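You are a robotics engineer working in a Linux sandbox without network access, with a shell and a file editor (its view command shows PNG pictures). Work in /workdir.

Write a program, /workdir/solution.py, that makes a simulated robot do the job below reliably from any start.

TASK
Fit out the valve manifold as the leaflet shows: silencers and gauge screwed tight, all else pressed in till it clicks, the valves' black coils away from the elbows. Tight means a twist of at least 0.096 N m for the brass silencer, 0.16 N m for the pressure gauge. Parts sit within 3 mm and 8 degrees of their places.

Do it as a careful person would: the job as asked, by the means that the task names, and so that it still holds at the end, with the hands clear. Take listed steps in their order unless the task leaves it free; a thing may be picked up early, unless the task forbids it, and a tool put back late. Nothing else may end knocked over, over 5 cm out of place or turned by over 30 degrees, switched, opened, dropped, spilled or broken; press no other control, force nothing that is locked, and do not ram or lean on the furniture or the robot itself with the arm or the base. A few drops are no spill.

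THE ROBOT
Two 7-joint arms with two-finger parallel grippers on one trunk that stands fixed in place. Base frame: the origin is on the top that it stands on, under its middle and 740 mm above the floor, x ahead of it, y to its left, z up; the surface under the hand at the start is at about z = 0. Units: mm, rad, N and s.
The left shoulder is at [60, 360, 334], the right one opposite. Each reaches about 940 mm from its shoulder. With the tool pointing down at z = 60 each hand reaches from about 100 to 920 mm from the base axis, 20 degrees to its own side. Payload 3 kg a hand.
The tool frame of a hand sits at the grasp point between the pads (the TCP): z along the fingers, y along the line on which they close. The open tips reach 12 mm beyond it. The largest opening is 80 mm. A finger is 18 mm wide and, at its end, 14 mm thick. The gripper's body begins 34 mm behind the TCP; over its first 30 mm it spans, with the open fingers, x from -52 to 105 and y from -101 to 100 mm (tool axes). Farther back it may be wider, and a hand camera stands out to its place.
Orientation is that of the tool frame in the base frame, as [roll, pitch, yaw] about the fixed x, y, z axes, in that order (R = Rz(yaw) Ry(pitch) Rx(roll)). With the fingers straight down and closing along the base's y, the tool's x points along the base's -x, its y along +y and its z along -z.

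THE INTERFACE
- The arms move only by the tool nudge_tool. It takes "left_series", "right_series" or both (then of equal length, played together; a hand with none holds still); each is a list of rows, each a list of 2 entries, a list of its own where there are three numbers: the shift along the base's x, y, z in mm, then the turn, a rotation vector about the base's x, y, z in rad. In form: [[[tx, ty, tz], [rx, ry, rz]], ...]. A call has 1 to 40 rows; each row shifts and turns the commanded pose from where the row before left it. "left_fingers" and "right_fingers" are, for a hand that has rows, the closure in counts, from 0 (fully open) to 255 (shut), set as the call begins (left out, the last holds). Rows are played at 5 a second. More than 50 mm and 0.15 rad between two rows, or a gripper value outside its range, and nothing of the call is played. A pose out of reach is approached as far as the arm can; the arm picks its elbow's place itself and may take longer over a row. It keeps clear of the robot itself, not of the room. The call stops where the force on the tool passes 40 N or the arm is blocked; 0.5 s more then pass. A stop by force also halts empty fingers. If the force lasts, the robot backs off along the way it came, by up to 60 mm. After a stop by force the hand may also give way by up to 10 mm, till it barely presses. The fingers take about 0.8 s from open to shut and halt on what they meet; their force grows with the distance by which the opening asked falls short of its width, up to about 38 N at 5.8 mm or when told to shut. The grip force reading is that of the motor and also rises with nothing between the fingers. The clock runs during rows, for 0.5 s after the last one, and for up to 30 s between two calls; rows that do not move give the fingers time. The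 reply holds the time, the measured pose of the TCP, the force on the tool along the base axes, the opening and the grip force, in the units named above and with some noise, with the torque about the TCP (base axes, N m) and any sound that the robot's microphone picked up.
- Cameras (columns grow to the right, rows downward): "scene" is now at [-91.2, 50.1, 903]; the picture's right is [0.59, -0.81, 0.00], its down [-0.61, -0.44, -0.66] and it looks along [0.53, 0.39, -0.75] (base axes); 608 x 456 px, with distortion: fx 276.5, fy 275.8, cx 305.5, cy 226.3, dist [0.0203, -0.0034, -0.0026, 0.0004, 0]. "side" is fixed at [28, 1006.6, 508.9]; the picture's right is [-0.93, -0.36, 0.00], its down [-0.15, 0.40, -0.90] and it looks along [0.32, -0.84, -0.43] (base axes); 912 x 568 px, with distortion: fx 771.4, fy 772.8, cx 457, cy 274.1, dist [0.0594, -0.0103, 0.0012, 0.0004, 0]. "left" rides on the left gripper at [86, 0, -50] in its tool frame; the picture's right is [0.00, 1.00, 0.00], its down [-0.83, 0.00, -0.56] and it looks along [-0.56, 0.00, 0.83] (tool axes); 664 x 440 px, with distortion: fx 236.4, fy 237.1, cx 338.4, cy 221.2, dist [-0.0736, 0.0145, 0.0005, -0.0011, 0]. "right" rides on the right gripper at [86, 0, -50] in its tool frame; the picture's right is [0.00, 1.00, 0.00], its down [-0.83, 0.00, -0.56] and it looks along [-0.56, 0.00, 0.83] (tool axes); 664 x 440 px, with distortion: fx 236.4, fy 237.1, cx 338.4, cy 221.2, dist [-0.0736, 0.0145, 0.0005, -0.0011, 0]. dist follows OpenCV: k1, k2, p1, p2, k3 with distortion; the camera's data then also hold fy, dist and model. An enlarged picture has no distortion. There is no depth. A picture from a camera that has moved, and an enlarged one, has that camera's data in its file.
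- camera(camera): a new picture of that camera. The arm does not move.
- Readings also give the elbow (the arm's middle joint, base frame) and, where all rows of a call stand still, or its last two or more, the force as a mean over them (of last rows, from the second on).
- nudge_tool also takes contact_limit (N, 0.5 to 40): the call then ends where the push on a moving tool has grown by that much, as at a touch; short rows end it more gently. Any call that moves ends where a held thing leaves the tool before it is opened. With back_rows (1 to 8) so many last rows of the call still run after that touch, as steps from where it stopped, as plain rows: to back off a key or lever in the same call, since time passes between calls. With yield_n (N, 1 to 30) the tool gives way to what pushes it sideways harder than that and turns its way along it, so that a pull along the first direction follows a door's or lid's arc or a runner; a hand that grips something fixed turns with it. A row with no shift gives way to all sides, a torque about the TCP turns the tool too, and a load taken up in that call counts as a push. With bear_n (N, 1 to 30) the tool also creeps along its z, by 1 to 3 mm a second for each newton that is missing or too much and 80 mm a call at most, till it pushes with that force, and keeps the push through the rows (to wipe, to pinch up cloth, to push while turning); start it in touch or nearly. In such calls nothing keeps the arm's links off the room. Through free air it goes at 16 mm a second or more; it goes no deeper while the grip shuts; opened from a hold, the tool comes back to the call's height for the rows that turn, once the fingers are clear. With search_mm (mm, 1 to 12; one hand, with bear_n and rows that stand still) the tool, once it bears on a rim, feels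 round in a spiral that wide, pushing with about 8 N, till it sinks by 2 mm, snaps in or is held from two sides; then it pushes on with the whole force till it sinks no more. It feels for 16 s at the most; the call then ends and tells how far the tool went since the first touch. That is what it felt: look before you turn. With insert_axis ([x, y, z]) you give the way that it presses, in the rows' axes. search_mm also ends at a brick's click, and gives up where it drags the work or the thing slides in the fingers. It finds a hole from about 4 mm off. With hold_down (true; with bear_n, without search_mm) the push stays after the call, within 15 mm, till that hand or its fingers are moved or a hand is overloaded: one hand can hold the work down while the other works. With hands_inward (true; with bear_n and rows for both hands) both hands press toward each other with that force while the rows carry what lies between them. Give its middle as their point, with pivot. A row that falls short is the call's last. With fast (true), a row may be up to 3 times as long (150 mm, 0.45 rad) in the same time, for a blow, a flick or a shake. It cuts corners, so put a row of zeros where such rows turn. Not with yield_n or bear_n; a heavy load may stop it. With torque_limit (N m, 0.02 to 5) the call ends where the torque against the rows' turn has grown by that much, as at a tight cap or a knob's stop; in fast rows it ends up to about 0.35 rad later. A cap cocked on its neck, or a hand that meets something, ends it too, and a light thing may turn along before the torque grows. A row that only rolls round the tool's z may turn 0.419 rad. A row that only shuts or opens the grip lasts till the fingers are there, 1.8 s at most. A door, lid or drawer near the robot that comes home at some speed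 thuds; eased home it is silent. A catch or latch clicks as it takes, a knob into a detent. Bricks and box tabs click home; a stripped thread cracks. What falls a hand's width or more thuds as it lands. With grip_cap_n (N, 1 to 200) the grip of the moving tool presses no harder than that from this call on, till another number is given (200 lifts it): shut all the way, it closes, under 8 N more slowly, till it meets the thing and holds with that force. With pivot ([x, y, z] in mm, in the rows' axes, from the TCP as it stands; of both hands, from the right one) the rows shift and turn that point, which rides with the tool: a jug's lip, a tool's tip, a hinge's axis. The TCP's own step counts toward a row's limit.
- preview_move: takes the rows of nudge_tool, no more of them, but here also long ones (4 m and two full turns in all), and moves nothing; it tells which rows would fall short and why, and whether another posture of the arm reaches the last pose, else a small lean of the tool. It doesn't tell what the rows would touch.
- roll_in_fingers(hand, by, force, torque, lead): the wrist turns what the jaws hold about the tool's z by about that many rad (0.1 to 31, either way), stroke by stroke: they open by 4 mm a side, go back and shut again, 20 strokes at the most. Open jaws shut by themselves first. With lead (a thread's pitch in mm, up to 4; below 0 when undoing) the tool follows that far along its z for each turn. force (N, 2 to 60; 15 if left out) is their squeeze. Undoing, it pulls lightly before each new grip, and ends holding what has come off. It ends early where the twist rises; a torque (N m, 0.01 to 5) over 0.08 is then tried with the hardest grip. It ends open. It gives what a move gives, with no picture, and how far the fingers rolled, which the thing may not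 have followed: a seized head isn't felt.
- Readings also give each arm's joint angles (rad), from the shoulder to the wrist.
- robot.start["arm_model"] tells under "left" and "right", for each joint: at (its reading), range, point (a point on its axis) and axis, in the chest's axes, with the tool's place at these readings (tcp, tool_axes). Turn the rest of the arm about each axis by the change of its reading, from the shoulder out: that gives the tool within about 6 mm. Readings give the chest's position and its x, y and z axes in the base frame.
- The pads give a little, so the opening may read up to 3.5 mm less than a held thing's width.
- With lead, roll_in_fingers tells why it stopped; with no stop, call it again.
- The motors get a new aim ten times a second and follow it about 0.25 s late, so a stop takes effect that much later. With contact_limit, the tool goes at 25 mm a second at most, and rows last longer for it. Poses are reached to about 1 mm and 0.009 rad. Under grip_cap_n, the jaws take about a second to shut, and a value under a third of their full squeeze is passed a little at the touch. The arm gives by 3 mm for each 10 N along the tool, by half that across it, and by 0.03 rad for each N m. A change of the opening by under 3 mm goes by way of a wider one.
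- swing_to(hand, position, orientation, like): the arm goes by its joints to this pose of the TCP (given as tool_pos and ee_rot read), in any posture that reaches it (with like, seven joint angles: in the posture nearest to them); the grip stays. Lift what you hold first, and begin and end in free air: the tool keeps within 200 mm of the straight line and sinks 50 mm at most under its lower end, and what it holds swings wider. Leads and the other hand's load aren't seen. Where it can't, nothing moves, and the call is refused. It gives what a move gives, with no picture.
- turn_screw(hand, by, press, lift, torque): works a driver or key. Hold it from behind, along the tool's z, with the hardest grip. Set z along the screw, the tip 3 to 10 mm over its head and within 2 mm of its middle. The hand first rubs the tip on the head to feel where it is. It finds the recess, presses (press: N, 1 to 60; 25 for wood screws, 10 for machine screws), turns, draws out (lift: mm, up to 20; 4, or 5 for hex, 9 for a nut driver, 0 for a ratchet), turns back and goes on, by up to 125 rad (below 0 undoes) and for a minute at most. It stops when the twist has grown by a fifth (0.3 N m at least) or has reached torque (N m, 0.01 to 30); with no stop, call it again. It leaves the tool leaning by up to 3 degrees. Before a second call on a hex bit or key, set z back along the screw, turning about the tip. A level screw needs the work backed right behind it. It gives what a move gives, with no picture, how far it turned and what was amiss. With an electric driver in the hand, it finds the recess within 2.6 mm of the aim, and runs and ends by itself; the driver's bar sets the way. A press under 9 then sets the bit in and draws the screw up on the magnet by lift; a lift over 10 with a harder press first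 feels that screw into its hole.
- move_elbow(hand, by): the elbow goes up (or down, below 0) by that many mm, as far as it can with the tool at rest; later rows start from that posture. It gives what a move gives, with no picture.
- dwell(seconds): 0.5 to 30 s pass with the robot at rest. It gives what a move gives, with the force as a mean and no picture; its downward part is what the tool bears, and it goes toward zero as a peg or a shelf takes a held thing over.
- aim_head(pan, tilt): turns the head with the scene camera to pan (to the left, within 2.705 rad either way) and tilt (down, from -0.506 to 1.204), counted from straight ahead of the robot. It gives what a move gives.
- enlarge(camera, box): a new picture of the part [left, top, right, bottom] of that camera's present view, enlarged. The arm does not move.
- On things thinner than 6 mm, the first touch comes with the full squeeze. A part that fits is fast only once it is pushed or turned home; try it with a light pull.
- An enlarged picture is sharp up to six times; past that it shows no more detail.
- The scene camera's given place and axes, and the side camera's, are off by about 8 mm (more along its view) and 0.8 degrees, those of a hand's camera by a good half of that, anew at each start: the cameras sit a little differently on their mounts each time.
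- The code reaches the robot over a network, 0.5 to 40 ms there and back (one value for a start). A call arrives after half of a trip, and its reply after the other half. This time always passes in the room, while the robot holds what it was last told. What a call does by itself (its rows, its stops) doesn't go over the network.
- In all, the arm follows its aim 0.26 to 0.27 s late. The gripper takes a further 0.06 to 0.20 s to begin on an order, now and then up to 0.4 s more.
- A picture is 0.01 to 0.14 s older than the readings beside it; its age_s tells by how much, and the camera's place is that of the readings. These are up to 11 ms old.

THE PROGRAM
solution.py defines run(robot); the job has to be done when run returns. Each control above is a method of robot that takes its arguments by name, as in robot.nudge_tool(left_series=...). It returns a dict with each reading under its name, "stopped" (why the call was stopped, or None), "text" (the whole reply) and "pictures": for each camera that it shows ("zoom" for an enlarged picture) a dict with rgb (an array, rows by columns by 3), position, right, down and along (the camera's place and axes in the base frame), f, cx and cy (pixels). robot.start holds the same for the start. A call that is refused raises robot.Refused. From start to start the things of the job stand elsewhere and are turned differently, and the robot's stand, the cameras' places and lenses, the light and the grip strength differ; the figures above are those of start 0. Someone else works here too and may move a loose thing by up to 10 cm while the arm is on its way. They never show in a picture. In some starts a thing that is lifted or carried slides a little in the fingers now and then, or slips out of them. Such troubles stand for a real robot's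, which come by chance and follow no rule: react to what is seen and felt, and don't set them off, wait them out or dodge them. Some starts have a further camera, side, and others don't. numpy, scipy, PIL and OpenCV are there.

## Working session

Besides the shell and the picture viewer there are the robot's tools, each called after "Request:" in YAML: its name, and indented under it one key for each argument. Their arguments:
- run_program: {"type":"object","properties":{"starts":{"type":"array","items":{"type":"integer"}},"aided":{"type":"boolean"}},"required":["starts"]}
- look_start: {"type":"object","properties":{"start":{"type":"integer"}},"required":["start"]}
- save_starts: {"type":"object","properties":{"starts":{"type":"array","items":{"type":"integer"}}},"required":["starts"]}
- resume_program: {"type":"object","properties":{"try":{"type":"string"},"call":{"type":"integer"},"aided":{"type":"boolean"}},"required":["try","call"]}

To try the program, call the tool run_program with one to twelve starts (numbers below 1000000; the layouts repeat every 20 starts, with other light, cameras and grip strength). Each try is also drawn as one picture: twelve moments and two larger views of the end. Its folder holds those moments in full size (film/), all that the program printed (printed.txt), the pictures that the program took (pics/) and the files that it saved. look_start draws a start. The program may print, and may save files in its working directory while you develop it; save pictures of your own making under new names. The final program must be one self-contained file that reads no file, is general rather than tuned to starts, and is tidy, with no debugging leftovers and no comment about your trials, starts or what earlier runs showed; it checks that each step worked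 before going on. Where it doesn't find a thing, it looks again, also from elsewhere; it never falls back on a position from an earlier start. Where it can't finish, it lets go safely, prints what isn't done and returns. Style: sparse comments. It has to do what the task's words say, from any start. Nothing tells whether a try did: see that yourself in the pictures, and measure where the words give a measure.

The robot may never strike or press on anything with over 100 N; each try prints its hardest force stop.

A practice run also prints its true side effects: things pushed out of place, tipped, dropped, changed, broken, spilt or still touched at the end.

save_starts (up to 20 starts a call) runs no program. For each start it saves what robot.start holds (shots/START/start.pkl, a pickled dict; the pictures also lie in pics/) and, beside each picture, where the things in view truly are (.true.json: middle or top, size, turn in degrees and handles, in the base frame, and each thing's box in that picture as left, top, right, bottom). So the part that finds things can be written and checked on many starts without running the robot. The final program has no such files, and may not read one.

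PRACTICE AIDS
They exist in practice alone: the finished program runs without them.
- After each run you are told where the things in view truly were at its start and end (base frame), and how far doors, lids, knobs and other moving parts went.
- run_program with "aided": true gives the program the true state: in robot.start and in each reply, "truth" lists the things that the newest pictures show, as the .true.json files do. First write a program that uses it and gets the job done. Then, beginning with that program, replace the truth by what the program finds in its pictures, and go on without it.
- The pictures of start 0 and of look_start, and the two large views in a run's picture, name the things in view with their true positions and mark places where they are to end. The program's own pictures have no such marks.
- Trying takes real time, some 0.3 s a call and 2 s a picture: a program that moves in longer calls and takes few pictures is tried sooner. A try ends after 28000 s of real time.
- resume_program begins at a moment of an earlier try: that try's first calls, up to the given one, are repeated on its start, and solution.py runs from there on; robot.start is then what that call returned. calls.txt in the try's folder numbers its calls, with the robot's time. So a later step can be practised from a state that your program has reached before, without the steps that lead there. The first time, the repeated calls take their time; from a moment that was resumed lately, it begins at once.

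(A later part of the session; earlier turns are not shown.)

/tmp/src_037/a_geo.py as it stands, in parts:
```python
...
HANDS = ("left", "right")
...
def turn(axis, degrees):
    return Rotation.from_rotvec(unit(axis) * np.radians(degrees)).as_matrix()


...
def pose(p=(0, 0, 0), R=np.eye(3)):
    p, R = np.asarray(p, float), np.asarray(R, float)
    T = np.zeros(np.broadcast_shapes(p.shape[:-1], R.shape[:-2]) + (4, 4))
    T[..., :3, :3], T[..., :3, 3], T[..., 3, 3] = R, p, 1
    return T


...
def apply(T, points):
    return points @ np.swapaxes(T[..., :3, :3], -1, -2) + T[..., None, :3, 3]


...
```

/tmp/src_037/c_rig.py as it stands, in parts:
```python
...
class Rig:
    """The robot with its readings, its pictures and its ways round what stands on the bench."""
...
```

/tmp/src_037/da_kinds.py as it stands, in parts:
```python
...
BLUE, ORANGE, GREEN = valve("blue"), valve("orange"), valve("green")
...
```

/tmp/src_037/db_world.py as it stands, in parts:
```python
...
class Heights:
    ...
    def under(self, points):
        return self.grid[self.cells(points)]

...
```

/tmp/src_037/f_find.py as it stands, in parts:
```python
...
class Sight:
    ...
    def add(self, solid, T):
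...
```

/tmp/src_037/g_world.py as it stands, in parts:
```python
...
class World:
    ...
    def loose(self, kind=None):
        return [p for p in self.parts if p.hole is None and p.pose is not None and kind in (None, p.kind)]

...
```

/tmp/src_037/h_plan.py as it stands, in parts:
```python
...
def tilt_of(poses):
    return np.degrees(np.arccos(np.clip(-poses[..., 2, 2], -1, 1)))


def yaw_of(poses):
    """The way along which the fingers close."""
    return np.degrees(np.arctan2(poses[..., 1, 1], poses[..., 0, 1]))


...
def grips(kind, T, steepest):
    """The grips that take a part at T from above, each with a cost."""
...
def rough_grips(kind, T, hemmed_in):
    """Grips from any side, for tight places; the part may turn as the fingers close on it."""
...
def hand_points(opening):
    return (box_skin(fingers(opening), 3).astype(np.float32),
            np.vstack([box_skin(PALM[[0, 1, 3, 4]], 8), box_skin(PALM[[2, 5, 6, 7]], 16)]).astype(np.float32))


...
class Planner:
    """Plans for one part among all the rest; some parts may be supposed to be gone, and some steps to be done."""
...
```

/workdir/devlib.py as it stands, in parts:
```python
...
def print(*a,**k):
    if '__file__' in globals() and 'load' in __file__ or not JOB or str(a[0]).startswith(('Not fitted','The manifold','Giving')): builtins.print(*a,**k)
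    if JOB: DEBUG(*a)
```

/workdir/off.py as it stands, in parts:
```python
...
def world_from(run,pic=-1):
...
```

Request:
run_program:
  starts: [88,99,95,112,69,77,62]

```text
start 88: the program ran to its end; ended at 1810 s after 773 calls; force stops 0; side effects: none; picture: runs/037_start88/film.png
truly, at the start (base frame, mm): blue valve middle [332.0, 285.0, 9.0], turned -88.0 degrees; orange valve middle [515.0, 519.0, 27.0], turned -44.0 degrees; green valve middle [422.0, 528.0, 27.0], turned 57.0 degrees; blanking module middle [257.0, 58.0, 15.0], turned -82.0 degrees; elbow connector middle [488.0, -6.0, 19.0], turned -176.0 degrees; elbow connector middle [334.0, 412.0, 19.0], turned 7.0 degrees; elbow connector middle [432.0, 103.0, 25.0], turned 94.0 degrees; stop plug middle [308.0, 13.0, 17.0], turned 82.0 degrees; brass silencer middle [331.0, 80.0, 23.0], turned 70.0 degrees; brass silencer middle [345.0, 216.0, 9.0], turned 24.0 degrees; pressure gauge middle [405.0, 43.0, 33.0], turned -90.0 degrees; leaflet middle [574.0, 250.0, 133.0], turned -90.0 degrees; fitting holder middle [405.0, 125.0, 10.0], turned -90.0 degrees; output flange middle [410.0, -70.0, 7.0], turned -90.0 degrees; valve holder middle [405.0, 375.0, 10.0], turned -90.0 degrees; third main switch middle [571.0, 642.0, 8.0], turned to 90.0 degrees (shut 0.0, open 90.0)
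truly, at the end (base frame, mm): blue valve middle [264.0, 313.0, 41.0], turned -90.0 degrees; orange valve middle [264.0, 277.0, 41.0], turned -90.0 degrees; green valve middle [264.0, 205.0, 41.0], turned -90.0 degrees; blanking module middle [264.0, 241.0, 29.0], turned -90.0 degrees; elbow connector middle [213.0, 313.0, 31.0], turned -90.0 degrees; elbow connector middle [213.0, 205.0, 31.0], turned -90.0 degrees; elbow connector middle [213.0, 277.0, 31.0], turned -90.0 degrees; stop plug middle [216.0, 241.0, 29.0], turned -144.0 degrees; brass silencer middle [224.0, 359.0, 41.0], turned -35.0 degrees; brass silencer middle [276.0, 359.0, 41.0], turned 100.0 degrees; pressure gauge middle [250.0, 147.0, 39.0], turned -26.0 degrees
truly, parts that move: third main switch turns from 0 (shut) to 90 (open) degrees: 90 at the start, 90 to 90 on the way, 90 at the end
The manifold is fitted out.

start 99: the program ran to its end; ended at 1558 s after 667 calls; force stops 0; side effects: none; picture: runs/037_start99/film.png
truly, at the start (base frame, mm): blue valve middle [408.0, 344.0, 35.0], turned -95.0 degrees; orange valve middle [376.0, 531.0, 27.0], turned 38.0 degrees; green valve middle [265.0, 441.0, 27.0], turned -71.0 degrees; blanking module middle [403.0, 292.0, 23.0], turned -95.0 degrees; elbow connector middle [328.0, 302.0, 19.0], turned 171.0 degrees; elbow connector middle [453.0, 57.0, 19.0], turned -93.0 degrees; elbow connector middle [358.0, 230.0, 19.0], turned 148.0 degrees; stop plug middle [349.0, -26.0, 17.0], turned -166.0 degrees; brass silencer middle [469.0, -34.0, 23.0], turned -176.0 degrees; brass silencer middle [314.0, 206.0, 23.0], turned 99.0 degrees; pressure gauge middle [337.0, 32.0, 22.0], turned 3.0 degrees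; leaflet middle [574.0, 250.0, 133.0], turned -90.0 degrees; valve holder middle [410.0, 369.0, 10.0], turned -95.0 degrees; fitting holder middle [405.0, 125.0, 10.0], turned -90.0 degrees; output flange middle [410.0, -70.0, 7.0], turned -90.0 degrees; pin carrier middle [405.0, -165.0, 29.0], turned -75.0 degrees
truly, at the end (base frame, mm): blue valve middle [264.0, 313.0, 41.0], turned -90.0 degrees; orange valve middle [264.0, 277.0, 41.0], turned -90.0 degrees; green valve middle [264.0, 205.0, 41.0], turned -90.0 degrees; blanking module middle [264.0, 241.0, 29.0], turned -90.0 degrees; elbow connector middle [213.0, 205.0, 31.0], turned -90.0 degrees; elbow connector middle [213.0, 277.0, 31.0], turned -90.0 degrees; elbow connector middle [213.0, 313.0, 31.0], turned -91.0 degrees; stop plug middle [216.0, 241.0, 29.0], turned -92.0 degrees; brass silencer middle [224.0, 359.0, 41.0], turned 17.0 degrees; brass silencer middle [276.0, 359.0, 41.0], turned -166.0 degrees; pressure gauge middle [250.0, 147.0, 39.0], turned 88.0 degrees
truly, parts that move: third main switch turns from 0 (shut) to 90 (open) degrees: 90 at the start, 90 to 90 on the way, 90 at the end
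The manifold is fitted out.

start 95: the program ran to its end; ended at 1017 s after 379 calls; force stops 0; side effects: none; picture: runs/037_start95/film.png
truly, at the start (base frame, mm): blue valve middle [312.0, 480.0, 27.0], turned 10.0 degrees; orange valve middle [511.0, 459.0, 27.0], turned 170.0 degrees; green valve middle [330.0, 150.0, 27.0], turned -8.0 degrees; blanking module middle [307.0, 403.0, 15.0], turned -39.0 degrees; elbow connector middle [312.0, 273.0, 19.0], turned -160.0 degrees; elbow connector middle [325.0, 335.0, 19.0], turned 44.0 degrees; elbow connector middle [270.0, 4.0, 19.0], turned -28.0 degrees; stop plug middle [222.0, 20.0, 17.0], turned 18.0 degrees; brass silencer middle [438.0, -72.0, 23.0], turned -84.0 degrees; brass silencer middle [386.0, -105.0, 23.0], turned 104.0 degrees; pressure gauge middle [324.0, -59.0, 22.0], turned 20.0 degrees; leaflet middle [569.0, 155.0, 133.0], turned -89.0 degrees; fitting holder middle [405.0, 75.0, 10.0], turned -90.0 degrees; third main switch middle [571.0, 592.0, 8.0], turned to 90.0 degrees (shut 0.0, open 90.0); valve holder middle [405.0, 325.0, 10.0], turned -90.0 degrees; output flange middle [407.0, -135.0, 7.0], turned -85.0 degrees
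truly, at the end (base frame, mm): blue valve middle [264.0, 262.0, 41.0], turned -90.0 degrees; orange valve middle [220.0, -50.0, 9.0], turned -101.0 degrees; green valve middle [330.0, 150.0, 27.0], turned -8.0 degrees; blanking module middle [307.0, 404.0, 15.0], turned -39.0 degrees; elbow connector middle [312.0, 273.0, 19.0], turned -160.0 degrees; elbow connector middle [325.0, 335.0, 19.0], turned 44.0 degrees; elbow connector middle [270.0, 4.0, 19.0], turned -28.0 degrees; stop plug middle [222.0, 20.0, 17.0], turned 18.0 degrees; brass silencer middle [276.0, 309.0, 41.0], turned -61.0 degrees; brass silencer middle [224.0, 309.0, 41.0], turned -48.0 degrees; pressure gauge middle [250.0, 97.0, 39.0], turned 120.0 degrees
truly, parts that move: third main switch turns from 0 (shut) to 90 (open) degrees: 90 at the start, 90 to 90 on the way, 90 at the end
Giving up: the orange valve could not be fitted.
Not fitted: orange valve, blanking module, green valve, elbow, elbow, elbow, plug

start 112: the program ran to its end; ended at 2045 s after 1053 calls; force stops 0; side effects: none; picture: runs/037_start112/film.png
truly, at the start (base frame, mm): blue valve middle [330.0, 434.0, 27.0], turned -107.0 degrees; orange valve middle [434.0, 632.0, 27.0], turned -158.0 degrees; blanking module middle [404.0, 501.0, 23.0], turned -91.0 degrees; elbow connector middle [267.0, 174.0, 19.0], turned 13.0 degrees; elbow connector middle [320.0, 300.0, 19.0], turned -149.0 degrees; elbow connector middle [461.0, 293.0, 7.0], turned 146.0 degrees; stop plug middle [440.0, 349.0, 12.0], turned -15.0 degrees; brass silencer middle [355.0, 83.0, 23.0], turned 93.0 degrees; brass silencer middle [321.0, 175.0, 23.0], turned -85.0 degrees; pressure gauge middle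 [412.0, 102.0, 22.0], turned 71.0 degrees; valve holder middle [405.0, 475.0, 10.0], turned -90.0 degrees; leaflet middle [574.0, 350.0, 133.0], turned -90.0 degrees; output flange middle [410.0, 30.0, 7.0], turned -90.0 degrees; pin carrier middle [405.0, -65.0, 29.0], turned -75.0 degrees; leaflet middle [574.0, -190.0, 133.0], turned -90.0 degrees; fitting holder middle [405.0, 225.0, 10.0], turned -90.0 degrees
truly, at the end (base frame, mm): blue valve middle [264.0, 413.0, 41.0], turned -90.0 degrees; orange valve middle [264.0, 377.0, 41.0], turned -90.0 degrees; green valve middle [265.0, 305.0, 42.0], turned -90.0 degrees; blanking module middle [264.0, 341.0, 29.0], turned -90.0 degrees; elbow connector middle [213.0, 377.0, 31.0], turned -89.0 degrees; elbow connector middle [213.0, 413.0, 31.0], turned -89.0 degrees; elbow connector middle [213.0, 305.0, 31.0], turned -91.0 degrees; stop plug middle [216.0, 341.0, 29.0], turned -85.0 degrees; brass silencer middle [224.0, 459.0, 41.0], turned 161.0 degrees; brass silencer middle [276.0, 459.0, 41.0], turned 164.0 degrees; pressure gauge middle [250.0, 247.0, 39.0], turned -41.0 degrees
truly, parts that move: third main switch turns from 0 (shut) to 90 (open) degrees: 90 at the start, 90 to 90 on the way, 90 at the end
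The manifold is fitted out.

start 69: the program ran to its end; ended at 1005 s after 407 calls; force stops 0; side effects: none; picture: runs/037_start69/film.png
truly, at the start (base frame, mm): blue valve middle [455.0, 299.0, 35.0], turned -90.0 degrees; orange valve middle [417.0, 481.0, 27.0], turned -63.0 degrees; green valve middle [571.0, 468.0, 27.0], turned 120.0 degrees; blanking module middle [248.0, 429.0, 15.0], turned -93.0 degrees; elbow connector middle [377.0, 302.0, 19.0], turned -106.0 degrees; elbow connector middle [300.0, -6.0, 19.0], turned -88.0 degrees; elbow connector middle [559.0, -73.0, 19.0], turned -24.0 degrees; stop plug middle [388.0, 375.0, 17.0], turned 156.0 degrees; brass silencer middle [374.0, 113.0, 23.0], turned 27.0 degrees; brass silencer middle [429.0, -78.0, 23.0], turned 91.0 degrees; pressure gauge middle [371.0, 204.0, 17.0], turned -49.0 degrees; leaflet middle [609.0, 203.0, 133.0], turned -90.0 degrees; valve holder middle [455.0, 325.0, 10.0], turned -90.0 degrees; fitting holder middle [455.0, 75.0, 10.0], turned -90.0 degrees; third main switch middle [620.0, 593.0, 8.0], turned to 90.0 degrees (shut 0.0, open 90.0); output flange middle [460.0, -120.0, 7.0], turned -90.0 degrees
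truly, at the end (base frame, mm): blue valve middle [314.0, 263.0, 41.0], turned -90.0 degrees; orange valve middle [314.0, 227.0, 41.0], turned -90.0 degrees; green valve middle [583.0, 433.0, 11.0], turned 90.0 degrees; blanking module middle [314.0, 191.0, 29.0], turned -90.0 degrees; elbow connector middle [377.0, 302.0, 19.0], turned -106.0 degrees; elbow connector middle [300.0, -6.0, 19.0], turned -88.0 degrees; elbow connector middle [559.0, -73.0, 19.0], turned -24.0 degrees; stop plug middle [388.0, 375.0, 17.0], turned 156.0 degrees; brass silencer middle [326.0, 309.0, 41.0], turned 142.0 degrees; brass silencer middle [274.0, 309.0, 41.0], turned -81.0 degrees; pressure gauge middle [300.0, 97.0, 39.0], turned 91.0 degrees
truly, parts that move: third main switch turns from 0 (shut) to 90 (open) degrees: 90 at the start, 90 to 90 on the way, 90 at the end
Giving up: no hand can get at the green valve.
Not fitted: green valve, elbow, elbow, elbow, plug

start 77: the program ran to its end; ended at 1359 s after 679 calls; force stops 0; side effects: none; picture: runs/037_start77/film.png
truly, at the start (base frame, mm): blue valve middle [309.0, 360.0, 27.0], turned -147.0 degrees; orange valve middle [533.0, 437.0, 27.0], turned 72.0 degrees; green valve middle [387.0, 220.0, 9.0], turned -36.0 degrees; blanking module middle [442.0, 425.0, 15.0], turned -118.0 degrees; elbow connector middle [281.0, -100.0, 19.0], turned 59.0 degrees; elbow connector middle [526.0, -143.0, 19.0], turned -35.0 degrees; elbow connector middle [377.0, 144.0, 19.0], turned -140.0 degrees; stop plug middle [366.0, 104.0, 17.0], turned 147.0 degrees; brass silencer middle [384.0, -119.0, 23.0], turned -128.0 degrees; brass silencer middle [389.0, 61.0, 23.0], turned 0.0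 degrees; pressure gauge middle [455.0, -113.0, 22.0], turned -47.0 degrees; valve holder middle [457.0, 268.0, 10.0], turned -87.0 degrees; leaflet middle [623.0, 158.0, 133.0], turned -91.0 degrees; output flange middle [460.0, -170.0, 7.0], turned -90.0 degrees; pin carrier middle [455.0, -265.0, 29.0], turned -75.0 degrees; leaflet middle [624.0, -390.0, 133.0], turned -90.0 degrees
truly, at the end (base frame, mm): blue valve middle [314.0, 213.0, 41.0], turned -90.0 degrees; orange valve middle [314.0, 177.0, 41.0], turned -90.0 degrees; green valve middle [314.0, 105.0, 41.0], turned -90.0 degrees; blanking module middle [314.0, 141.0, 29.0], turned -90.0 degrees; elbow connector middle [263.0, 177.0, 31.0], turned -90.0 degrees; elbow connector middle [263.0, 105.0, 31.0], turned -94.0 degrees; elbow connector middle [263.0, 213.0, 31.0], turned -89.0 degrees; stop plug middle [266.0, 141.0, 29.0], turned 147.0 degrees; brass silencer middle [326.0, 259.0, 41.0], turned -12.0 degrees; brass silencer middle [274.0, 259.0, 41.0], turned -65.0 degrees; pressure gauge middle [300.0, 47.0, 39.0], turned -111.0 degrees
truly, parts that move: third main switch turns from 0 (shut) to 90 (open) degrees: 90 at the start, 90 to 90 on the way, 90 at the end
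The manifold is fitted out.

start 62: the program ran to its end; ended at 1747 s after 830 calls; force stops 0; side effects: none; picture: runs/037_start62/film.png
truly, at the start (base frame, mm): blue valve middle [373.0, 436.0, 27.0], turned 48.0 degrees; orange valve middle [308.0, 374.0, 27.0], turned -4.0 degrees; green valve middle [405.0, 301.0, 35.0], turned -90.0 degrees; blanking module middle [328.0, 169.0, 15.0], turned -105.0 degrees; elbow connector middle [291.0, -123.0, 19.0], turned 56.0 degrees; elbow connector middle [498.0, -115.0, 19.0], turned -13.0 degrees; elbow connector middle [337.0, 257.0, 7.0], turned 43.0 degrees; stop plug middle [317.0, 105.0, 7.0], turned -83.0 degrees; brass silencer middle [409.0, -122.0, 23.0], turned -94.0 degrees; brass silencer middle [346.0, -50.0, 9.0], turned 122.0 degrees; pressure gauge middle [313.0, 4.0, 21.0], turned -59.0 degrees; leaflet middle [571.0, 190.0, 133.0], turned -92.0 degrees; fitting holder middle [410.0, 34.0, 10.0], turned -90.0 degrees; third main switch middle [570.0, 543.0, 8.0], turned to 90.0 degrees (shut 0.0, open 90.0); output flange middle [410.0, -170.0, 7.0], turned -90.0 degrees; valve holder middle [405.0, 275.0, 10.0], turned -90.0 degrees
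truly, at the end (base frame, mm): blue valve middle [264.0, 213.0, 41.0], turned -90.0 degrees; orange valve middle [264.0, 177.0, 41.0], turned -90.0 degrees; green valve middle [264.0, 105.0, 41.0], turned -90.0 degrees; blanking module middle [264.0, 141.0, 29.0], turned -90.0 degrees; elbow connector middle [213.0, 177.0, 31.0], turned -90.0 degrees; elbow connector middle [213.0, 213.0, 31.0], turned -90.0 degrees; elbow connector middle [213.0, 105.0, 31.0], turned -91.0 degrees; stop plug middle [216.0, 141.0, 29.0], turned -10.0 degrees; brass silencer middle [224.0, 259.0, 41.0], turned -88.0 degrees; brass silencer middle [276.0, 259.0, 41.0], turned 155.0 degrees; pressure gauge middle [250.0, 47.0, 39.0], turned -65.0 degrees
truly, parts that move: third main switch turns from 0 (shut) to 90 (open) degrees: 90 at the start, 90 to 90 on the way, 90 at the end
The manifold is fitted out.
```

```bash
cd /workdir; python story.py 037_start95 037_start69 | cut -c1-1500; grep -n "pick orange" runs/037_start95/debug.txt | cut -c1-200; grep -n "pick green" runs/037_start69/debug.txt | cut -c1-200; cat dg
```

```text
== 037_start95
 c280 oran t1 l4 w56 !the part has slipped out of the finger! 
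 c311 oran t86 l17 w58 ROUGH !no place to put the part down! !no place to put the part down! !no place to put the part down! !no place to put the part down! !no place to put the part down! !no place to put the part down! !no place to put the part down! !no place to put the part down! !no place to put the part down! !no place to put the part down! !no place to put the part down! !no place to put the part down! !no place to put the part down! !no place to put the part down! !no place to put the part down! !no place to put the part down! !no place to put the part down! !no place to put the part down! !no place to put the part down! !no place to put the part down! !no place to put the part down! !no place to put the part down! !no place to put the part down! !no place to put the part down! !no place to put the part down! !no place to put the part down! put
== 037_start69
 c193 gaug t57 l6 w42 (5/inf) in3.8 p J[gau m1.42 h4.47 F loose] J[gau m1.28 h4.88 F loose] fasten 
 c356 gree t0 l17 w34 ROUGH !the fingers shut on nothing! !there is no room for the hand! !there is no room for the hand! !there is no room for the hand! !there is no room for the hand!
93:1196 #81 [c280] pick orange valve [510.9 458.8  27. ] t0.9 y-99 left 3.92 56.00 69.00 0.91 False False
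101:1263 #89 [c311] pick orange valve [533.  382.   10.5] t85.5 y174 left 17.01 58.00 71.00 30.00 True False
115:1155 #94 [c356] pick green valve [571.  467.8  26.1] t0.5 y-150 left 17.49 34.00 47.00 0.00 True False
#!/bin/bash
# dg run [from] [count]
grep -v "hints\| times; \|allow a turn.*}$\|swing dev\| {'stops so far': '[^']*'}$" runs/$1/debug.txt | sed 's/; the commanded pose [^'"'"']*//; s/the force on the tool changed by as much as was asked/LIMIT/' | cut -c1-${W:-200} | tail -n +${2:-1} | head -${3:-60}
```

```bash
cd /workdir && sed -n 90,112p runs/037_start95/debug.txt | cut -c1-260; tail -8 runs/037_start95/debug.txt | cut -c1-260; echo; sed -n 108,140p runs/037_start69/debug.txt | cut -c1-260; grep -n "green" runs/037_start69/debug.txt | head | cut -c1-220; ls runs/037_start69/ runs/037_start69/film
```

```text
1188 #80 [c276]  eased [-0.5 -0.3  1.8] 0.98
1193 #81 [c280]  judged blue valve [264.4 262.   40.7] t0.0 y-1 1.47 -0.29 [False False] True
1195 #81 [c280]  ahead elbow 13.41 inf
1196 #81 [c280] pick orange valve [510.9 458.8  27. ] t0.9 y-99 left 3.92 56.00 69.00 0.91 False False
1209 #82 [c285]  hover 1.28 [-0.3  0.1 -0.3 -0.   0.1 -0.8]
1217 #82       call 289 nudge_tool left [511.0, 458.1, 85.6] [0.9, 0.2, 0.4] [-0.01, -0.03, -0.01] 0.20 {'stopped': 'stopped in row 5 (left hand): the held thing left the tool; the commanded pose is now the measured one', 'stopped in row 5 (left hand)': 'the h
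1219 #82 orange valve: the part has slipped out of the fingers
1219 #82 [c291] TROUBLE the part has slipped out of the fingers 
1238 #86  hints orange valve [(([533., 382.,  11.]), (1.38))]
1260 #89  seen orange valve [533.  382.   10.5] t85.5 y174 1.29 3
1262 #89 [c311]  ahead elbow 13.41 inf
1263 #89 [c311] pick orange valve [533.  382.   10.5] t85.5 y174 left 17.01 58.00 71.00 30.00 True False
1273 #90 [c315]  hover 1.38 [ 0.1  0.5 -0.1  0.  -0.   0.4]
1303 #92    held 0.75 0.76 [-0.3 -0.1 -0.2  0.2  2.3  0.1] [-0.3 -0.2 -0.4 -0.   3.  -0. ]
1303 #92 [c327] held orange valve [535.1 382.2 172. ] t87.5 y175 0.75 55.90
1303 #92 orange valve: no place to put the part down
1303 #92 [c327] TROUBLE no place to put the part down 
1311 #94    held 0.75 0.75 [ 0.  -0.  -0.3 -0.1  0.6  0. ] [ 0.1 -0.  -0.3 -0.2  0.8 -0. ]
1311 #94 [c331] held orange valve [535.2 382.3 171.9] t88.2 y174 0.75 55.90
1311 #94 orange valve: no place to put the part down
1311 #94 [c331] TROUBLE no place to put the part down 
1318 #96    held 0.75 0.75 [ 0.1 -0.  -0.1 -0.1  0.1 -0.1] [ 0.1 -0.  -0.1 -0.1  0.2 -0.1]
1318 #96 [c335] held orange valve [535.2 382.3 171.9] t88.3 y175 0.75 55.90
1351 #96 [c357] TROUBLE no place to put the part down 
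1352 #96 orange valve: no place to put the part down
1352 #96 [c358] TROUBLE no place to put the part down 
1353 #96 Giving up: the orange valve could not be fitted.
1354 #96 [c359] put 3.82 [233.68 -58.94  21.65]
1384 #96       call 368 nudge_tool left [233.8, -58.6, 21.7] [-0.5, 0.0, 0.0] [0.0, 0.03, -0.01] 55.90 {'stopped': "stopped in row 14 (left hand): the force on the tool changed by as much as was asked; the commanded pose now lies on the row's line, as far alon
1398 #98  seen orange valve [220.5 -50.3   8.9] t90.7 y60 1.70 2
1402 #98 Not fitted: orange valve, blanking module, green valve, elbow, elbow, elbow, plug

1131 #93       call 347 nudge_tool left [314.1, 190.6, 49.7] [-0.1, -1.0, -1.1] [0.03, -0.01, -0.03] 55.40 {'stopped': "stopped in row 8 (left hand): the force on the tool changed by as much as was asked; the commanded pose now lies on the row's line, as far a
1131 #93 [c347]  lowered 3.81 [-0.1 -1.  -1.1]
1137 #93 [c348]  searched 7.21 [-1.1 -0.1  6.7] [ 0.3 -0.4  4.8 -0.1  0.1 -0. ] {'yield_n': 1}
1142 #93       call 349 nudge_tool left [314.3, 190.7, 41.2] [-1.0, 0.3, 16.5] [0.1, -0.1, -0.08] 55.40 {'heard': 'snap'}
1142 #93 [c349]  pressed [-1.   0.3 16.5] -0.31 True
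1148 #93 [c352]  eased [0.9 0.3 3.6] -0.31
1153 #94 [c356]  judged blanking module [314.1 191.1  28.2] t0.0 y-0 0.98 -0.89 [False False] True
1155 #94 [c356] pick green valve [571.  467.8  26.1] t0.5 y-150 left 17.49 34.00 47.00 0.00 True False
1168 #95 [c362]  hover 1.58 [-0.3 -0.1 -0.2 -0.1 -0.   0.6]
1192 #98  seen green valve [582.7 433.2  10.2] t85.6 y-146 1.68 3
1192 #98 green valve: the fingers shut on nothing
1192 #98 [c377] TROUBLE the fingers shut on nothing 
1218 #100  seen green valve [583.2 433.2  10.1] t86.4 y-146 1.64 2
1218 #100 green valve: there is no room for the hand
1218 #100 [c385] TROUBLE there is no room for the hand 
1274 #102  seen green valve [582.6 433.3  10.2] t86.5 y-147 1.63 2
1274 #102 green valve: there is no room for the hand
1274 #102 [c391] TROUBLE there is no room for the hand 
1334 #104  seen green valve [582.9 433.1   9.9] t88.0 y-146 1.61 2
1334 #104 green valve: there is no room for the hand
1334 #104 [c397] TROUBLE there is no room for the hand 
1389 #106  seen green valve [582.8 433.3  10.7] t86.9 y-147 1.63 2
1389 #106 green valve: there is no room for the hand
1389 #106 [c402] TROUBLE there is no room for the hand 
1418 #106 Giving up: no hand can get at the green valve.
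1441 #106 Not fitted: green valve, elbow, elbow, elbow, plug
7:126 #39  hints green valve [(([571., 468.,  26.]), (1.21))]
10:162 #41  seen green valve [571.  467.8  26.1] t0.5 y-150 1.64 2
115:1155 #94 [c356] pick green valve [571.  467.8  26.1] t0.5 y-150 left 17.49 34.00 47.00 0.00 True False
117:1192 #98  seen green valve [582.7 433.2  10.2] t85.6 y-146 1.68 3
118:1192 #98 green valve: the fingers shut on nothing
120:1218 #100  seen green valve [583.2 433.2  10.1] t86.4 y-146 1.64 2
121:1218 #100 green valve: there is no room for the hand
123:1274 #102  seen green valve [582.6 433.3  10.2] t86.5 y-147 1.63 2
124:1274 #102 green valve: there is no room for the hand
126:1334 #104  seen green valve [582.9 433.1   9.9] t88.0 y-146 1.61 2
runs/037_start69/:
calls.txt
debug.txt
film
film.png
log.pkl
pics
printed.txt
solution.py
world.pkl

runs/037_start69/film:
00_0s.png
01_24s.png
02_47s.png
03_87s.png
04_112s.png
05_146s.png
06_185s.png
07_319s.png
08_472s.png
09_659s.png
10_818s.png
11_1005s.png
```

View /workdir/runs/037_start69/film.png

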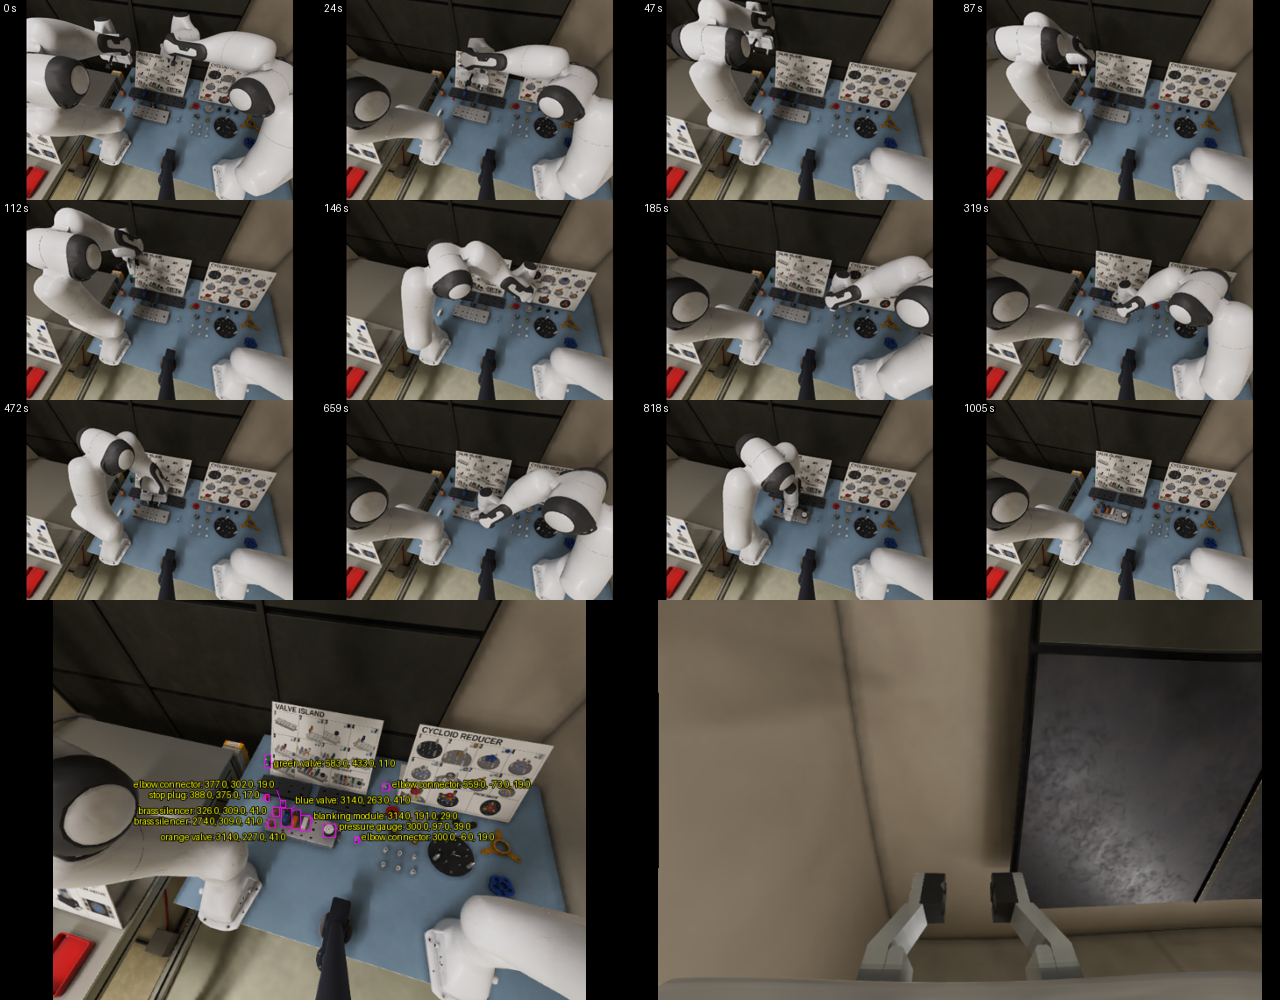

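```bash
cd /workdir && cat src/db_world.py; cat y11.py; cat off.py | head -40; for r in runs/0*_start{9,29,49}; do echo $r; grep -h -A4 "pick green" $r/debug.txt 2>/dev/null | cut -c1-150 | head -8; done
```

```text
def slab(low, high, material="robot"):
    return Solid((material, block(low, high)))


PEDESTAL = Solid(("robot", rod(85, 0, 330)))
# The workplace, from the bench under the manifold's middle: the bench's edge, the next table with what
# stands on it, its switch box, and the walls.
WORKPLACE = [slab([-600, 326, -5], [900, 1200, 0]), slab([-600, 343, 0], [228, 1200, 108]),
             slab([-600, 420, 0], [228, 1200, 170]), slab([-600, 343, 0], [-180, 1200, 390]),
             slab([228, 350, 0], [340, 1200, 80]), slab([450, -1200, 0], [900, 1200, 900])]
REGION = np.array([[-130, -400, 0], [345, 322, 0]])
OPEN_BENCH = np.array([[-50, -360, 0], [140, 210, 160]])
LEAFLET_REGION = np.array([[150, -650, 0], [300, 150, 0]])
SWEEPS = {"right": ((190, -80), (30, -90), (200, -300), (20, -290)), "left": ((200, 100), (220, 300), (60, 270))}
# What the arms keep out of till they have seen it: first by distance from the robot, then round the manifold.
UNSEEN = (100, 110), (540, 200), (620, 270), (690, 900)
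UNSURVEYED = [slab([-130, -900, 0], [450, -400, 63]), slab([-130, -400, 0], [450, 330, 63]),
              Solid(("robot", LEAFLET.hull * [1, 2.5, 1] + [228, -265, 0]))]
PRINTED = Solid(("robot", LEAFLET.hull))


class Heights:
    """How high things stand over each square millimetre."""

    CORNER, SHAPE = np.array([-100, -700]), (900, 1600)

    def __init__(self, grid=None):
        self.grid = np.zeros(self.SHAPE, np.float32) if grid is None else grid

    def cells(self, points):
        return tuple(np.clip(points[..., k] - self.CORNER[k] + 0.5, 0, self.SHAPE[k] - 1).astype(int) for k in (0, 1))

    def plus(self, things):
        grid = self.grid.copy()
        for solid, T in things:
            rows, columns = self.cells(apply(T, solid.hull))
            for strip in batches(np.arange(rows.min(), rows.max() + 1), 50):
                window = np.s_[strip[0]:strip[-1] + 1, columns.min():columns.max() + 1]
                eyes = np.dstack([*np.mgrid[window] + self.CORNER[:, None, None], np.full(grid[window].shape, 1000)])
                tops = 1000 - solid.depths(apply(inverse(T), eyes), -T[2, :3]).min(0)
                grid[window] = np.maximum(grid[window], tops)
        return Heights(grid)

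    def widened(self, by):
        return Heights(cv2.dilate(self.grid, cv2.getStructuringElement(cv2.MORPH_ELLIPSE, (2 * by + 1,) * 2)))

    def bounds(self):
        """The most and the least that the heights may be."""
        return self.widened(2), Heights(cv2.erode(self.grid, np.ones((5, 5))))

    def under(self, points):
        return self.grid[self.cells(points)]

    def headroom(self, points):
        """How far the lowest of the points (..., n, 3) is above what stands under it."""
        return (points[..., 2] - self.under(points)).min(-1)

    def surface(self):
        """A search tree of points on the tops and sides of all that is tall."""
        filled = np.arange(70, 900, 10) <= self.widened(5).grid[::10, ::10, None]
        skin = np.argwhere(filled & ~ndimage.binary_erosion(filled, border_value=1))
        return cKDTree(skin * 10 + np.r_[self.CORNER, 70])
from off import *
import sys, collections
for run,kind in (('034_start79',K['orange valve']),):
    w,V=world_from(run); w.known=w.base
    for h in HANDS: w.rig.state[h+'_joint angles']=Rig.PARKED[h]; w.rig.state[h+'_opening']=20
    p=w.loose(kind)[0]
    for q in w.parts: print(q.kind.name,q.hole,q.kind.centre(q.pose).round())
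    print([T[:3,3].round() for s,T in w.fixed[-2:]])
    P=Planner(w,p,None)
    for rough in (False,True):
        opts=rough_grips(kind,p.pose) if rough else grips(kind,p.pose,47)
        rows=[]
        for cost,g in opts:
            T=p.pose@g.pose
            tips,palm=hand_points(round(g.width+5))
            a=apply(T,tips); b=apply(T,palm)
            ha=a[:,2]-P.maps[2].under(a); hb=b[:,2]-P.maps[5].under(b)
            rows.append((min(ha.min()-1.3,hb.min()-2),round(cost,1),g.width,tilt_of(T).round(),yaw_of(T).round(),T[:3,2].round(2),T[:3,3].round(),ha.min().round(1),a[ha.argmin()].round(),hb.min().round(),b[hb.argmin()].round()))
        rows.sort(key=lambda r:-r[0])
        for r in rows[:12]: print(*r[1:])
        print()
from tru import *
K={k.name:k for k in KINDS}
class Fake:
    Refused=Exception
    def __init__(s,n): s.start=pickle.load(open(f'shots/{n%20}/start.pkl','rb'))
def world_from(run,pic=-1):
    d='runs/'+run; s=int(run.split('start')[1]); W=pickle.load(open(d+'/world.pkl','rb'))
    rig=Rig(Fake(s)); w=World(rig); rig.mounts.update(W['mounts']); w.plate=W['plate']; w.site=w.plate[:3,3]*[1,1,0]; w.tones=W['tones']
    w.fixed=list(zip([MANIFOLD]+WORKPLACE+[PRINTED]*2+[HOLDER]*2,W['fixed']))
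    w.ground=Heights().plus(w.fixed[:1]+w.fixed[-2:]); w.bare=Heights(W['bare'].astype(np.float32))
    for n,T,h,f in W['parts']:
        p=Part(K[n],T); p.hole=h; p.fast=f; w.parts.append(p)
    w.assume(Heights(W['base'].astype(np.float32)))
    rig.open_bench=w.site+OPEN_BENCH; V=from_log(d,rig.mounts); at(rig,V[pic]); return w,V
def at(rig,v):
    rig.state=dict(rig.state)
    for h,q,(o,T) in zip(HANDS,v.q,v.hands):
        rig.state.update({h+'_joint angles':q,h+'_opening':o,h+'_tool_pos':T[:3,3],h+'_ee_rot':Rotation.from_matrix(T[:3,:3]).as_euler('xyz')})
runs/008_start9
runs/027_start9
runs/035_start9
runs/018_start29
runs/029_start49
1377 #95 [c322] pick green valve [571.2 467.1  26.2] t1.1 y-150 left 16.54 26.00 39.00 20.00 True False
1394 #95       call 326 swing_to left [607.9, 397.2, 214.6] [-0.2, 1.9, -0.1] [0.0, 0.01, -0.02] 39.20 {'stopped': 'stopped (left hand): the force on 
1394 #95 green valve: stopped (left hand): the force on the tool passed its limit at 40 N (the readings are from after the stop); the commanded pose i
1394 #95 [c326] TROUBLE stopped (left hand): the force on the tool passed its limit at 40 N (the readings are from after the stop); the commanded pose
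1401 #95 [c326] pick green valve [571.2 467.1  26.2] t1.1 y-150 left 16.98 60.00 73.00 5.00 True False
1407 #95       call 327 nudge_tool left [608.1, 396.2, 215.5] [-0.3, -0.2, 0.1] [-0.04, -0.01, -0.01] 73.10 {'stops so far': '1, the hardest at 40 N'}
1408 #95       call 328 swing_to left [566.2, 506.3, 230.9] [-1.0, 0.3, 0.0] [0.01, 0.0, 0.01] 73.10 {'stops so far': '1, the hardest at 40 N'}
1410 #95       call 329 swing_to left [570.7, 468.9, 97.3] [-0.5, -0.6, 0.9] [0.03, -0.03, 0.02] 73.10 {'stops so far': '1, the hardest at 40 N'}
```

```bash
cd /workdir && cat src/da_kinds.py; sed -n 360,378p runs/037_start69/calls.txt | cut -c1-330
```

```text
class Kind(Solid):
    """A sort of part. Its origin lies on its seat, z points up from there and x towards a valve's coil.

    A hold is the axis that the fingers close along (None round a shaft), the box between them, and a cost.
    Entry is how far it drops into its hole by itself, and the button is where a fingertip presses it home.
    """

    def __init__(self, name, pieces, holds, repeat=360, torque=0.0, lead=0.0, entry=8.0, cues=(0,), button=(0, 0, 0)):
        super().__init__(*pieces)
        self.name, self.holds, self.repeat, self.cues = name, holds, repeat, cues
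        self.torque, self.lead, self.entry, self.button = torque, lead, entry, np.array(button)
        self.stem = -self.low[2]
        self.skin = np.vstack([corners[::len(corners) // 24 + 1] for corners in self.corners])

    def surface(self):
        points, _, outside, _ = self.looks
        return np.vstack([self.hull, points[~outside][::25]])

    def centre(self, T):
        return T[:3, 3] + T[:3, :3] @ self.middle


def shaft(radius, low, high, cost=0.0):
    return None, [-radius, -radius, low], [radius, radius, high], cost


def module(name, height, pieces, upright_hold):
    pins = [("metal", rod(4.5, -12, 0, (1, 0))), ("metal", rod(3, -12, 0, (1, 0)) + 30 * X)]
    body = [-13, -9, 0], [43, 9, height]
    return Kind(name, pieces + pins, [(Y, *body, 0), (X, *body, 0.4), upright_hold], button=(12, 0, height))


def valve(colour):
    return module(colour + " valve", 34, [(colour, block([-13, -9, 0], [23, 9, 34], 0.6)),
                                          ("black", block([23, -9, 0], [43, 9, 42], 0.8))],
                  (Z, [-5, -5, -12], [5, 5, 34.5], 3))


BLUE, ORANGE, GREEN = valve("blue"), valve("orange"), valve("green")
BLANK = module("blanking module", 18, [("cream", block([-13, -9, 0], [43, 9, 18], 0.6)),
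                                       ("black", block([34.5, -9.1, 17], [38.5, 9.1, 18.1]))],
               (Z, [7, -9, 0], [24.5, 9, 18], 1.5))
SILENCER = Kind("silencer", [("brass", rod(9, 7.5, 37, (0, 1.5))), ("brass", rod(10.4, 0, 7.5, (0.3, 0.3), 6)),
                             ("brass", rod(4.8, -9, 0, (0.7, 0)))],
                [shaft(9, 8, 36), shaft(10.4, 0, 8, 0.8)], repeat=60, torque=0.096, lead=1.2, entry=5)
GAUGE = Kind("gauge", [("black", rod(21, 12, 34, (2, 2), 48)), ("brass", rod(9.25, 0, 12, (0.3, 0), 6)),
                       ("brass", rod(6.5, -9, 0, (0.7, 0))), ("paper", rod(18.4, 33, 34.1, n=48))],
             [shaft(21, 14, 32), shaft(9.25, 0, 12, 1.5)], repeat=60, torque=0.16, lead=1.4, entry=3.3, cues=(0, 3))
ELBOW = Kind("elbow", [("grey", rod(7, 0, 24, (0.3, 2))), ("grey", rod(4, -14, 0, (1, 0))),
                       ("grey", rod(6.1, 0, 13) @ turn(Y, 90) + 16 * Z),
                       ("blue", rod(6.1, 13, 15.5, (0.3, 0.3)) @ turn(Y, 90) + 16 * Z)],
             [shaft(7, 0, 22), shaft(4, -13, 0, 1.5), (X, [-15.5, -5, 11], [7, 5, 21], 1)],
             cues=(0, 3), button=(0, 0, 24))
PLUG = Kind("plug", [("red", rod(7, 0, 16)), ("red", rod(8, 16, 20, (0.3, 1))), ("red", rod(4, -14, 0, (1, 0)))],
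            [shaft(7, 0, 16), shaft(8, 6, 20), shaft(4, -13, 0, 1.5)], repeat=1, button=(0, 0, 20))
KINDS = (SILENCER, GAUGE, BLUE, ORANGE, BLANK, GREEN, ELBOW, PLUG)

# The leaflet's steps: what goes into which hole.
STEPS = [(SILENCER, 12), (SILENCER, 13), (GAUGE, 14), (BLUE, 1), (ORANGE, 4), (BLANK, 7), (GREEN, 10),
         (ELBOW, 0), (ELBOW, 3), (ELBOW, 9), (PLUG, 6)]

MANIFOLD = Solid(("metal", block([-48, -130, -26], [48, 130, 0], 1)), ("metal", block([-11, -146, -26], [11, 146, -18])))
HOLDER = Solid(("dark", block([-42, -108, 0], [42, 108, 20], 1)))
LEAFLET = Solid(("paper", np.array([[x, y, z] for y in (-210, 210) for x, z in ((0, 0), (193, 0), (193, 265))], float)))
360 836.2 s swing_to
361 837.6 s swing_to
362 837.6 s enlarge
363 838.7 s nudge_tool
364 841.2 s nudge_tool
365 842.6 s nudge_tool
366 843.7 s nudge_tool
367 844.8 s nudge_tool
368 845.9 s swing_to
369 846.8 s swing_to
370 846.8 s enlarge
371 848.7 s swing_to
372 850.9 s swing_to
373 850.9 s enlarge
374 853.5 s swing_to
375 855.2 s swing_to
376 856.8 s swing_to
377 856.8 s enlarge
378 865.4 s swing_to
```

```bash
cd /workdir && cat > z9.py <<'E'
from off import *
w,V=world_from('037_start69'); w.known=w.base
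for h in HANDS: w.rig.state[h+'_joint angles']=Rig.PARKED[h]; w.rig.state[h+'_opening']=20
kind=GREEN
p=w.loose(kind)[0]; lying=p.pose
stand=pose([0,0,0],turn(Z,-150)); stand[:3,3]=np.array([571,467.8,27])-stand[:3,:3]@kind.middle
print(w.site,[T[:3,3].round() for s,T in w.fixed[-4:]])
for T0 in (stand,lying):
    p.pose=T0; P=Planner(w,p,None)
    for rough in (False,True):
        opts=rough_grips(kind,p.pose,0) if rough else grips(kind,p.pose,47)
        rows=[]
        for cost,g in opts[::3 if rough else 1]:
            T=p.pose@g.pose
            tips,palm=hand_points(round(g.width+5))
            a=apply(T,tips); b=apply(T,palm)
            ha=a[:,2]-P.maps[2].under(a); hb=b[:,2]-P.maps[5].under(b)
            rows.append((min(ha.min()-1.3,hb.min()-2),round(cost,1),g.width,tilt_of(T).round(),yaw_of(T).round(),T[:3,2].round(2),T[:3,3].round(),ha.min().round(1),a[ha.argmin()].round(),hb.min().round(),b[hb.argmin()].round()))
        rows.sort(key=lambda r:-r[0]); seen=set()
        for r in rows:
            k=(r[3],r[4],tuple(r[5]))
            if k not in seen and len(seen)<10: seen.add(k); print(*r[1:])
        print()
g=w.base.grid[500:850,1000:1400]
im=cv2.applyColorMap(np.clip(g*1.3,0,255).astype(np.uint8),cv2.COLORMAP_JET)
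for T0,c in ((stand,(255,255,255)),(lying,(0,255,0))):
    for q in apply(T0,kind.surface): im[int(q[0])+100-500,int(q[1])+700-1000]=c
im=cv2.resize(im[::-1,::-1],None,fx=1.257,fy=1.257)
ims=[bgr(V[k]) for k in (94,95,96)]
H=440
row=lambda L:np.hstack([cv2.resize(i,(664,440)) for i in L])
cv2.imwrite('v/a.png',np.vstack([row([im,ims[0]]),row(ims[1:])]))
E
python z9.py
```

```text
[299.77 200.17   0.  ] [array([514., 203.,   0.]), array([ 527., -340.,    0.]), array([455.,  75.,  -0.]), array([455., 325.,  -0.])]
2.3 56.0 0.0 30.0 [ 0. -0. -1.] [568. 473.  50.] 38.0 [599. 480.  38.] -14.0 [509. 541.  94.]
2.0 56.0 30.0 -150.0 [ 0.25 -0.43 -0.87] [573. 464.  46.] 31.2 [546. 451.  31.] -22.0 [627. 404. 143.]
2.1 18.0 45.0 -60.0 [ 0.61  0.35 -0.71] [543. 452.  44.] -2.5 [546. 412.  46.] -22.0 [584. 363.  83.]
1.2 18.0 45.0 120.0 [ 0.61  0.35 -0.71] [548. 455.  47.] -0.7 [549. 414.  51.] -26.0 [589. 366.  86.]
2.4 18.0 30.0 -60.0 [ 0.43  0.25 -0.87] [544. 452.  46.] 2.8 [548. 414.  53.] -32.0 [594. 369.  86.]
2.4 18.0 30.0 120.0 [ 0.43  0.25 -0.87] [544. 452.  46.] 2.8 [548. 414.  53.] -32.0 [594. 369.  86.]
2.5 56.0 15.0 30.0 [-0.13  0.22 -0.97] [567. 474.  47.] 33.2 [596. 485.  33.] -37.0 [596. 417.  82.]
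2.0 56.0 15.0 30.0 [ 0.13 -0.22 -0.97] [571. 467.  50.] 36.5 [595. 487.  36.] -45.0 [494. 567.  63.]
2.8 18.0 15.0 -60.0 [ 0.22  0.13 -0.97] [545. 453.  47.] 6.3 [555. 414.  66.] -47.0 [604. 375.  86.]
2.8 18.0 15.0 120.0 [ 0.22  0.13 -0.97] [545. 453.  47.] 6.3 [555. 414.  66.] -47.0 [604. 375.  86.]

8.2 44.0 15.0 165.0 [-0.07 -0.25 -0.97] [567. 468.  57.] 43.4 [544. 480.  43.] 29.0 [491. 541. 137.]
6.0 42.0 20.0 175.0 [-0.03 -0.34 -0.94] [563. 460.  55.] 40.3 [540. 466.  40.] 25.0 [576. 410. 119.]
5.9 40.0 15.0 175.0 [-0.02 -0.26 -0.97] [562. 457.  54.] 39.6 [540. 465.  40.] 22.0 [574. 403. 113.]
4.4 38.0 5.0 -0.0 [ 0.    0.09 -1.  ] [581. 484.  50.] 37.1 [603. 476.  37.] 20.0 [564. 547. 100.]
5.1 48.0 25.0 -175.0 [ 0.04 -0.42 -0.91] [566. 461.  55.] 40.7 [539. 462.  41.] 19.0 [587. 414. 127.]
8.0 50.0 20.0 170.0 [-0.06 -0.34 -0.94] [568. 468.  51.] 36.9 [542. 477.  37.] 18.0 [503. 538. 126.]
7.5 46.0 10.0 165.0 [-0.04 -0.17 -0.98] [576. 472.  56.] 42.7 [553. 485.  43.] 15.0 [577. 411. 111.]
5.2 54.0 0.0 5.0 [ 0.  0. -1.] [572. 477.  51.] 39.0 [603. 470.  39.] 15.0 [549. 549.  95.]
6.6 48.0 15.0 170.0 [-0.04 -0.25 -0.97] [576. 475.  55.] 41.3 [551. 485.  41.] 14.0 [582. 412. 117.]
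4.4 34.0 5.0 -5.0 [ 0.01  0.09 -1.  ] [583. 483.  44.] 31.2 [602. 474.  31.] 14.0 [572. 547.  94.]

2.5 56.0 33.0 -147.0 [ 0.28 -0.47 -0.84] [573. 448.  19.] -32.0 [546. 413.  16.] -50.0 [631. 398. 119.]
2.0 56.0 18.0 33.0 [ 0.15 -0.28 -0.95] [585. 431.  25.] -59.0 [566. 403.  17.] -78.0 [531. 544.  30.]
2.5 56.0 4.0 33.0 [ 0.   -0.06 -1.  ] [577. 443.  25.] -41.5 [552. 414.  14.] -86.0 [621. 411.  70.]
2.2 56.0 18.0 -147.0 [ 0.15 -0.28 -0.95] [575. 445.  21.] -42.0 [552. 415.  14.] -90.0 [645. 375.  99.]
2.9 56.0 33.0 33.0 [ 0.28 -0.47 -0.84] [592. 421.  23.] -68.3 [574. 392.  19.] -99.0 [534. 539.   9.]
2.8 56.0 12.0 33.0 [-0.14  0.15 -0.98] [575. 445.  21.] -27.1 [542. 414.  15.] -108.0 [624. 405.  52.]
2.7 56.0 4.0 -147.0 [ 0.   -0.06 -1.  ] [574. 447.  19.] -31.9 [541. 414.   9.] -130.0 [652. 362.  69.]
5.5 46.5 43.0 -57.0 [ 0.59  0.34 -0.73] [593. 445.  19.] -140.8 [619. 413.   8.] -116.0 [638. 362.  63.]
5.5 46.5 43.0 123.0 [ 0.59  0.34 -0.73] [593. 445.  19.] -140.8 [619. 413.   8.] -116.0 [638. 362.  63.]
4.9 46.5 13.0 -57.0 [ 0.22  0.08 -0.97] [592. 444.  18.] -140.9 [621. 415.  10.] -140.0 [654. 372.  61.]

2.7 64.0 30.0 170.0 [-0.09 -0.49 -0.87] [585. 439.  21.] 6.5 [551. 447.   6.] -27.0 [595. 401.  93.]
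3.1 66.0 30.0 180.0 [-0.   -0.5  -0.87] [584. 433.  27.] 12.3 [548. 434.  12.] -30.0 [601. 397.  99.]
1.2 66.0 30.0 175.0 [-0.04 -0.5  -0.87] [585. 439.  21.] 6.6 [549. 444.   7.] -31.0 [598. 402.  93.]
4.0 66.0 45.0 -170.0 [ 0.12 -0.7  -0.71] [583. 435.  24.] -32.3 [551. 414.  22.] -31.0 [534. 544.  77.]
2.8 66.0 35.0 180.0 [-0.   -0.57 -0.82] [584. 441.  22.] 6.9 [548. 442.   7.] -32.0 [601. 412.  96.]
4.6 64.0 50.0 -170.0 [ 0.13 -0.75 -0.64] [585. 429.  30.] -35.1 [553. 414.  22.] -35.0 [535. 543.  73.]
4.1 66.0 40.0 -170.0 [ 0.11 -0.63 -0.77] [584. 433.  24.] -36.2 [551. 414.  18.] -34.0 [605. 413. 100.]
4.4 66.0 50.0 -175.0 [ 0.07 -0.76 -0.64] [585. 429.  30.] -28.8 [550. 414.  24.] -36.0 [529. 545.  72.]
3.5 66.0 20.0 180.0 [ 0.   -0.34 -0.94] [584. 429.  26.] 11.4 [548. 434.  11.] -38.0 [601. 381.  90.]
4.2 66.0 35.0 -170.0 [ 0.1  -0.56 -0.82] [584. 431.  23.] -39.5 [551. 413.  16.] -38.0 [606. 405.  97.]
```

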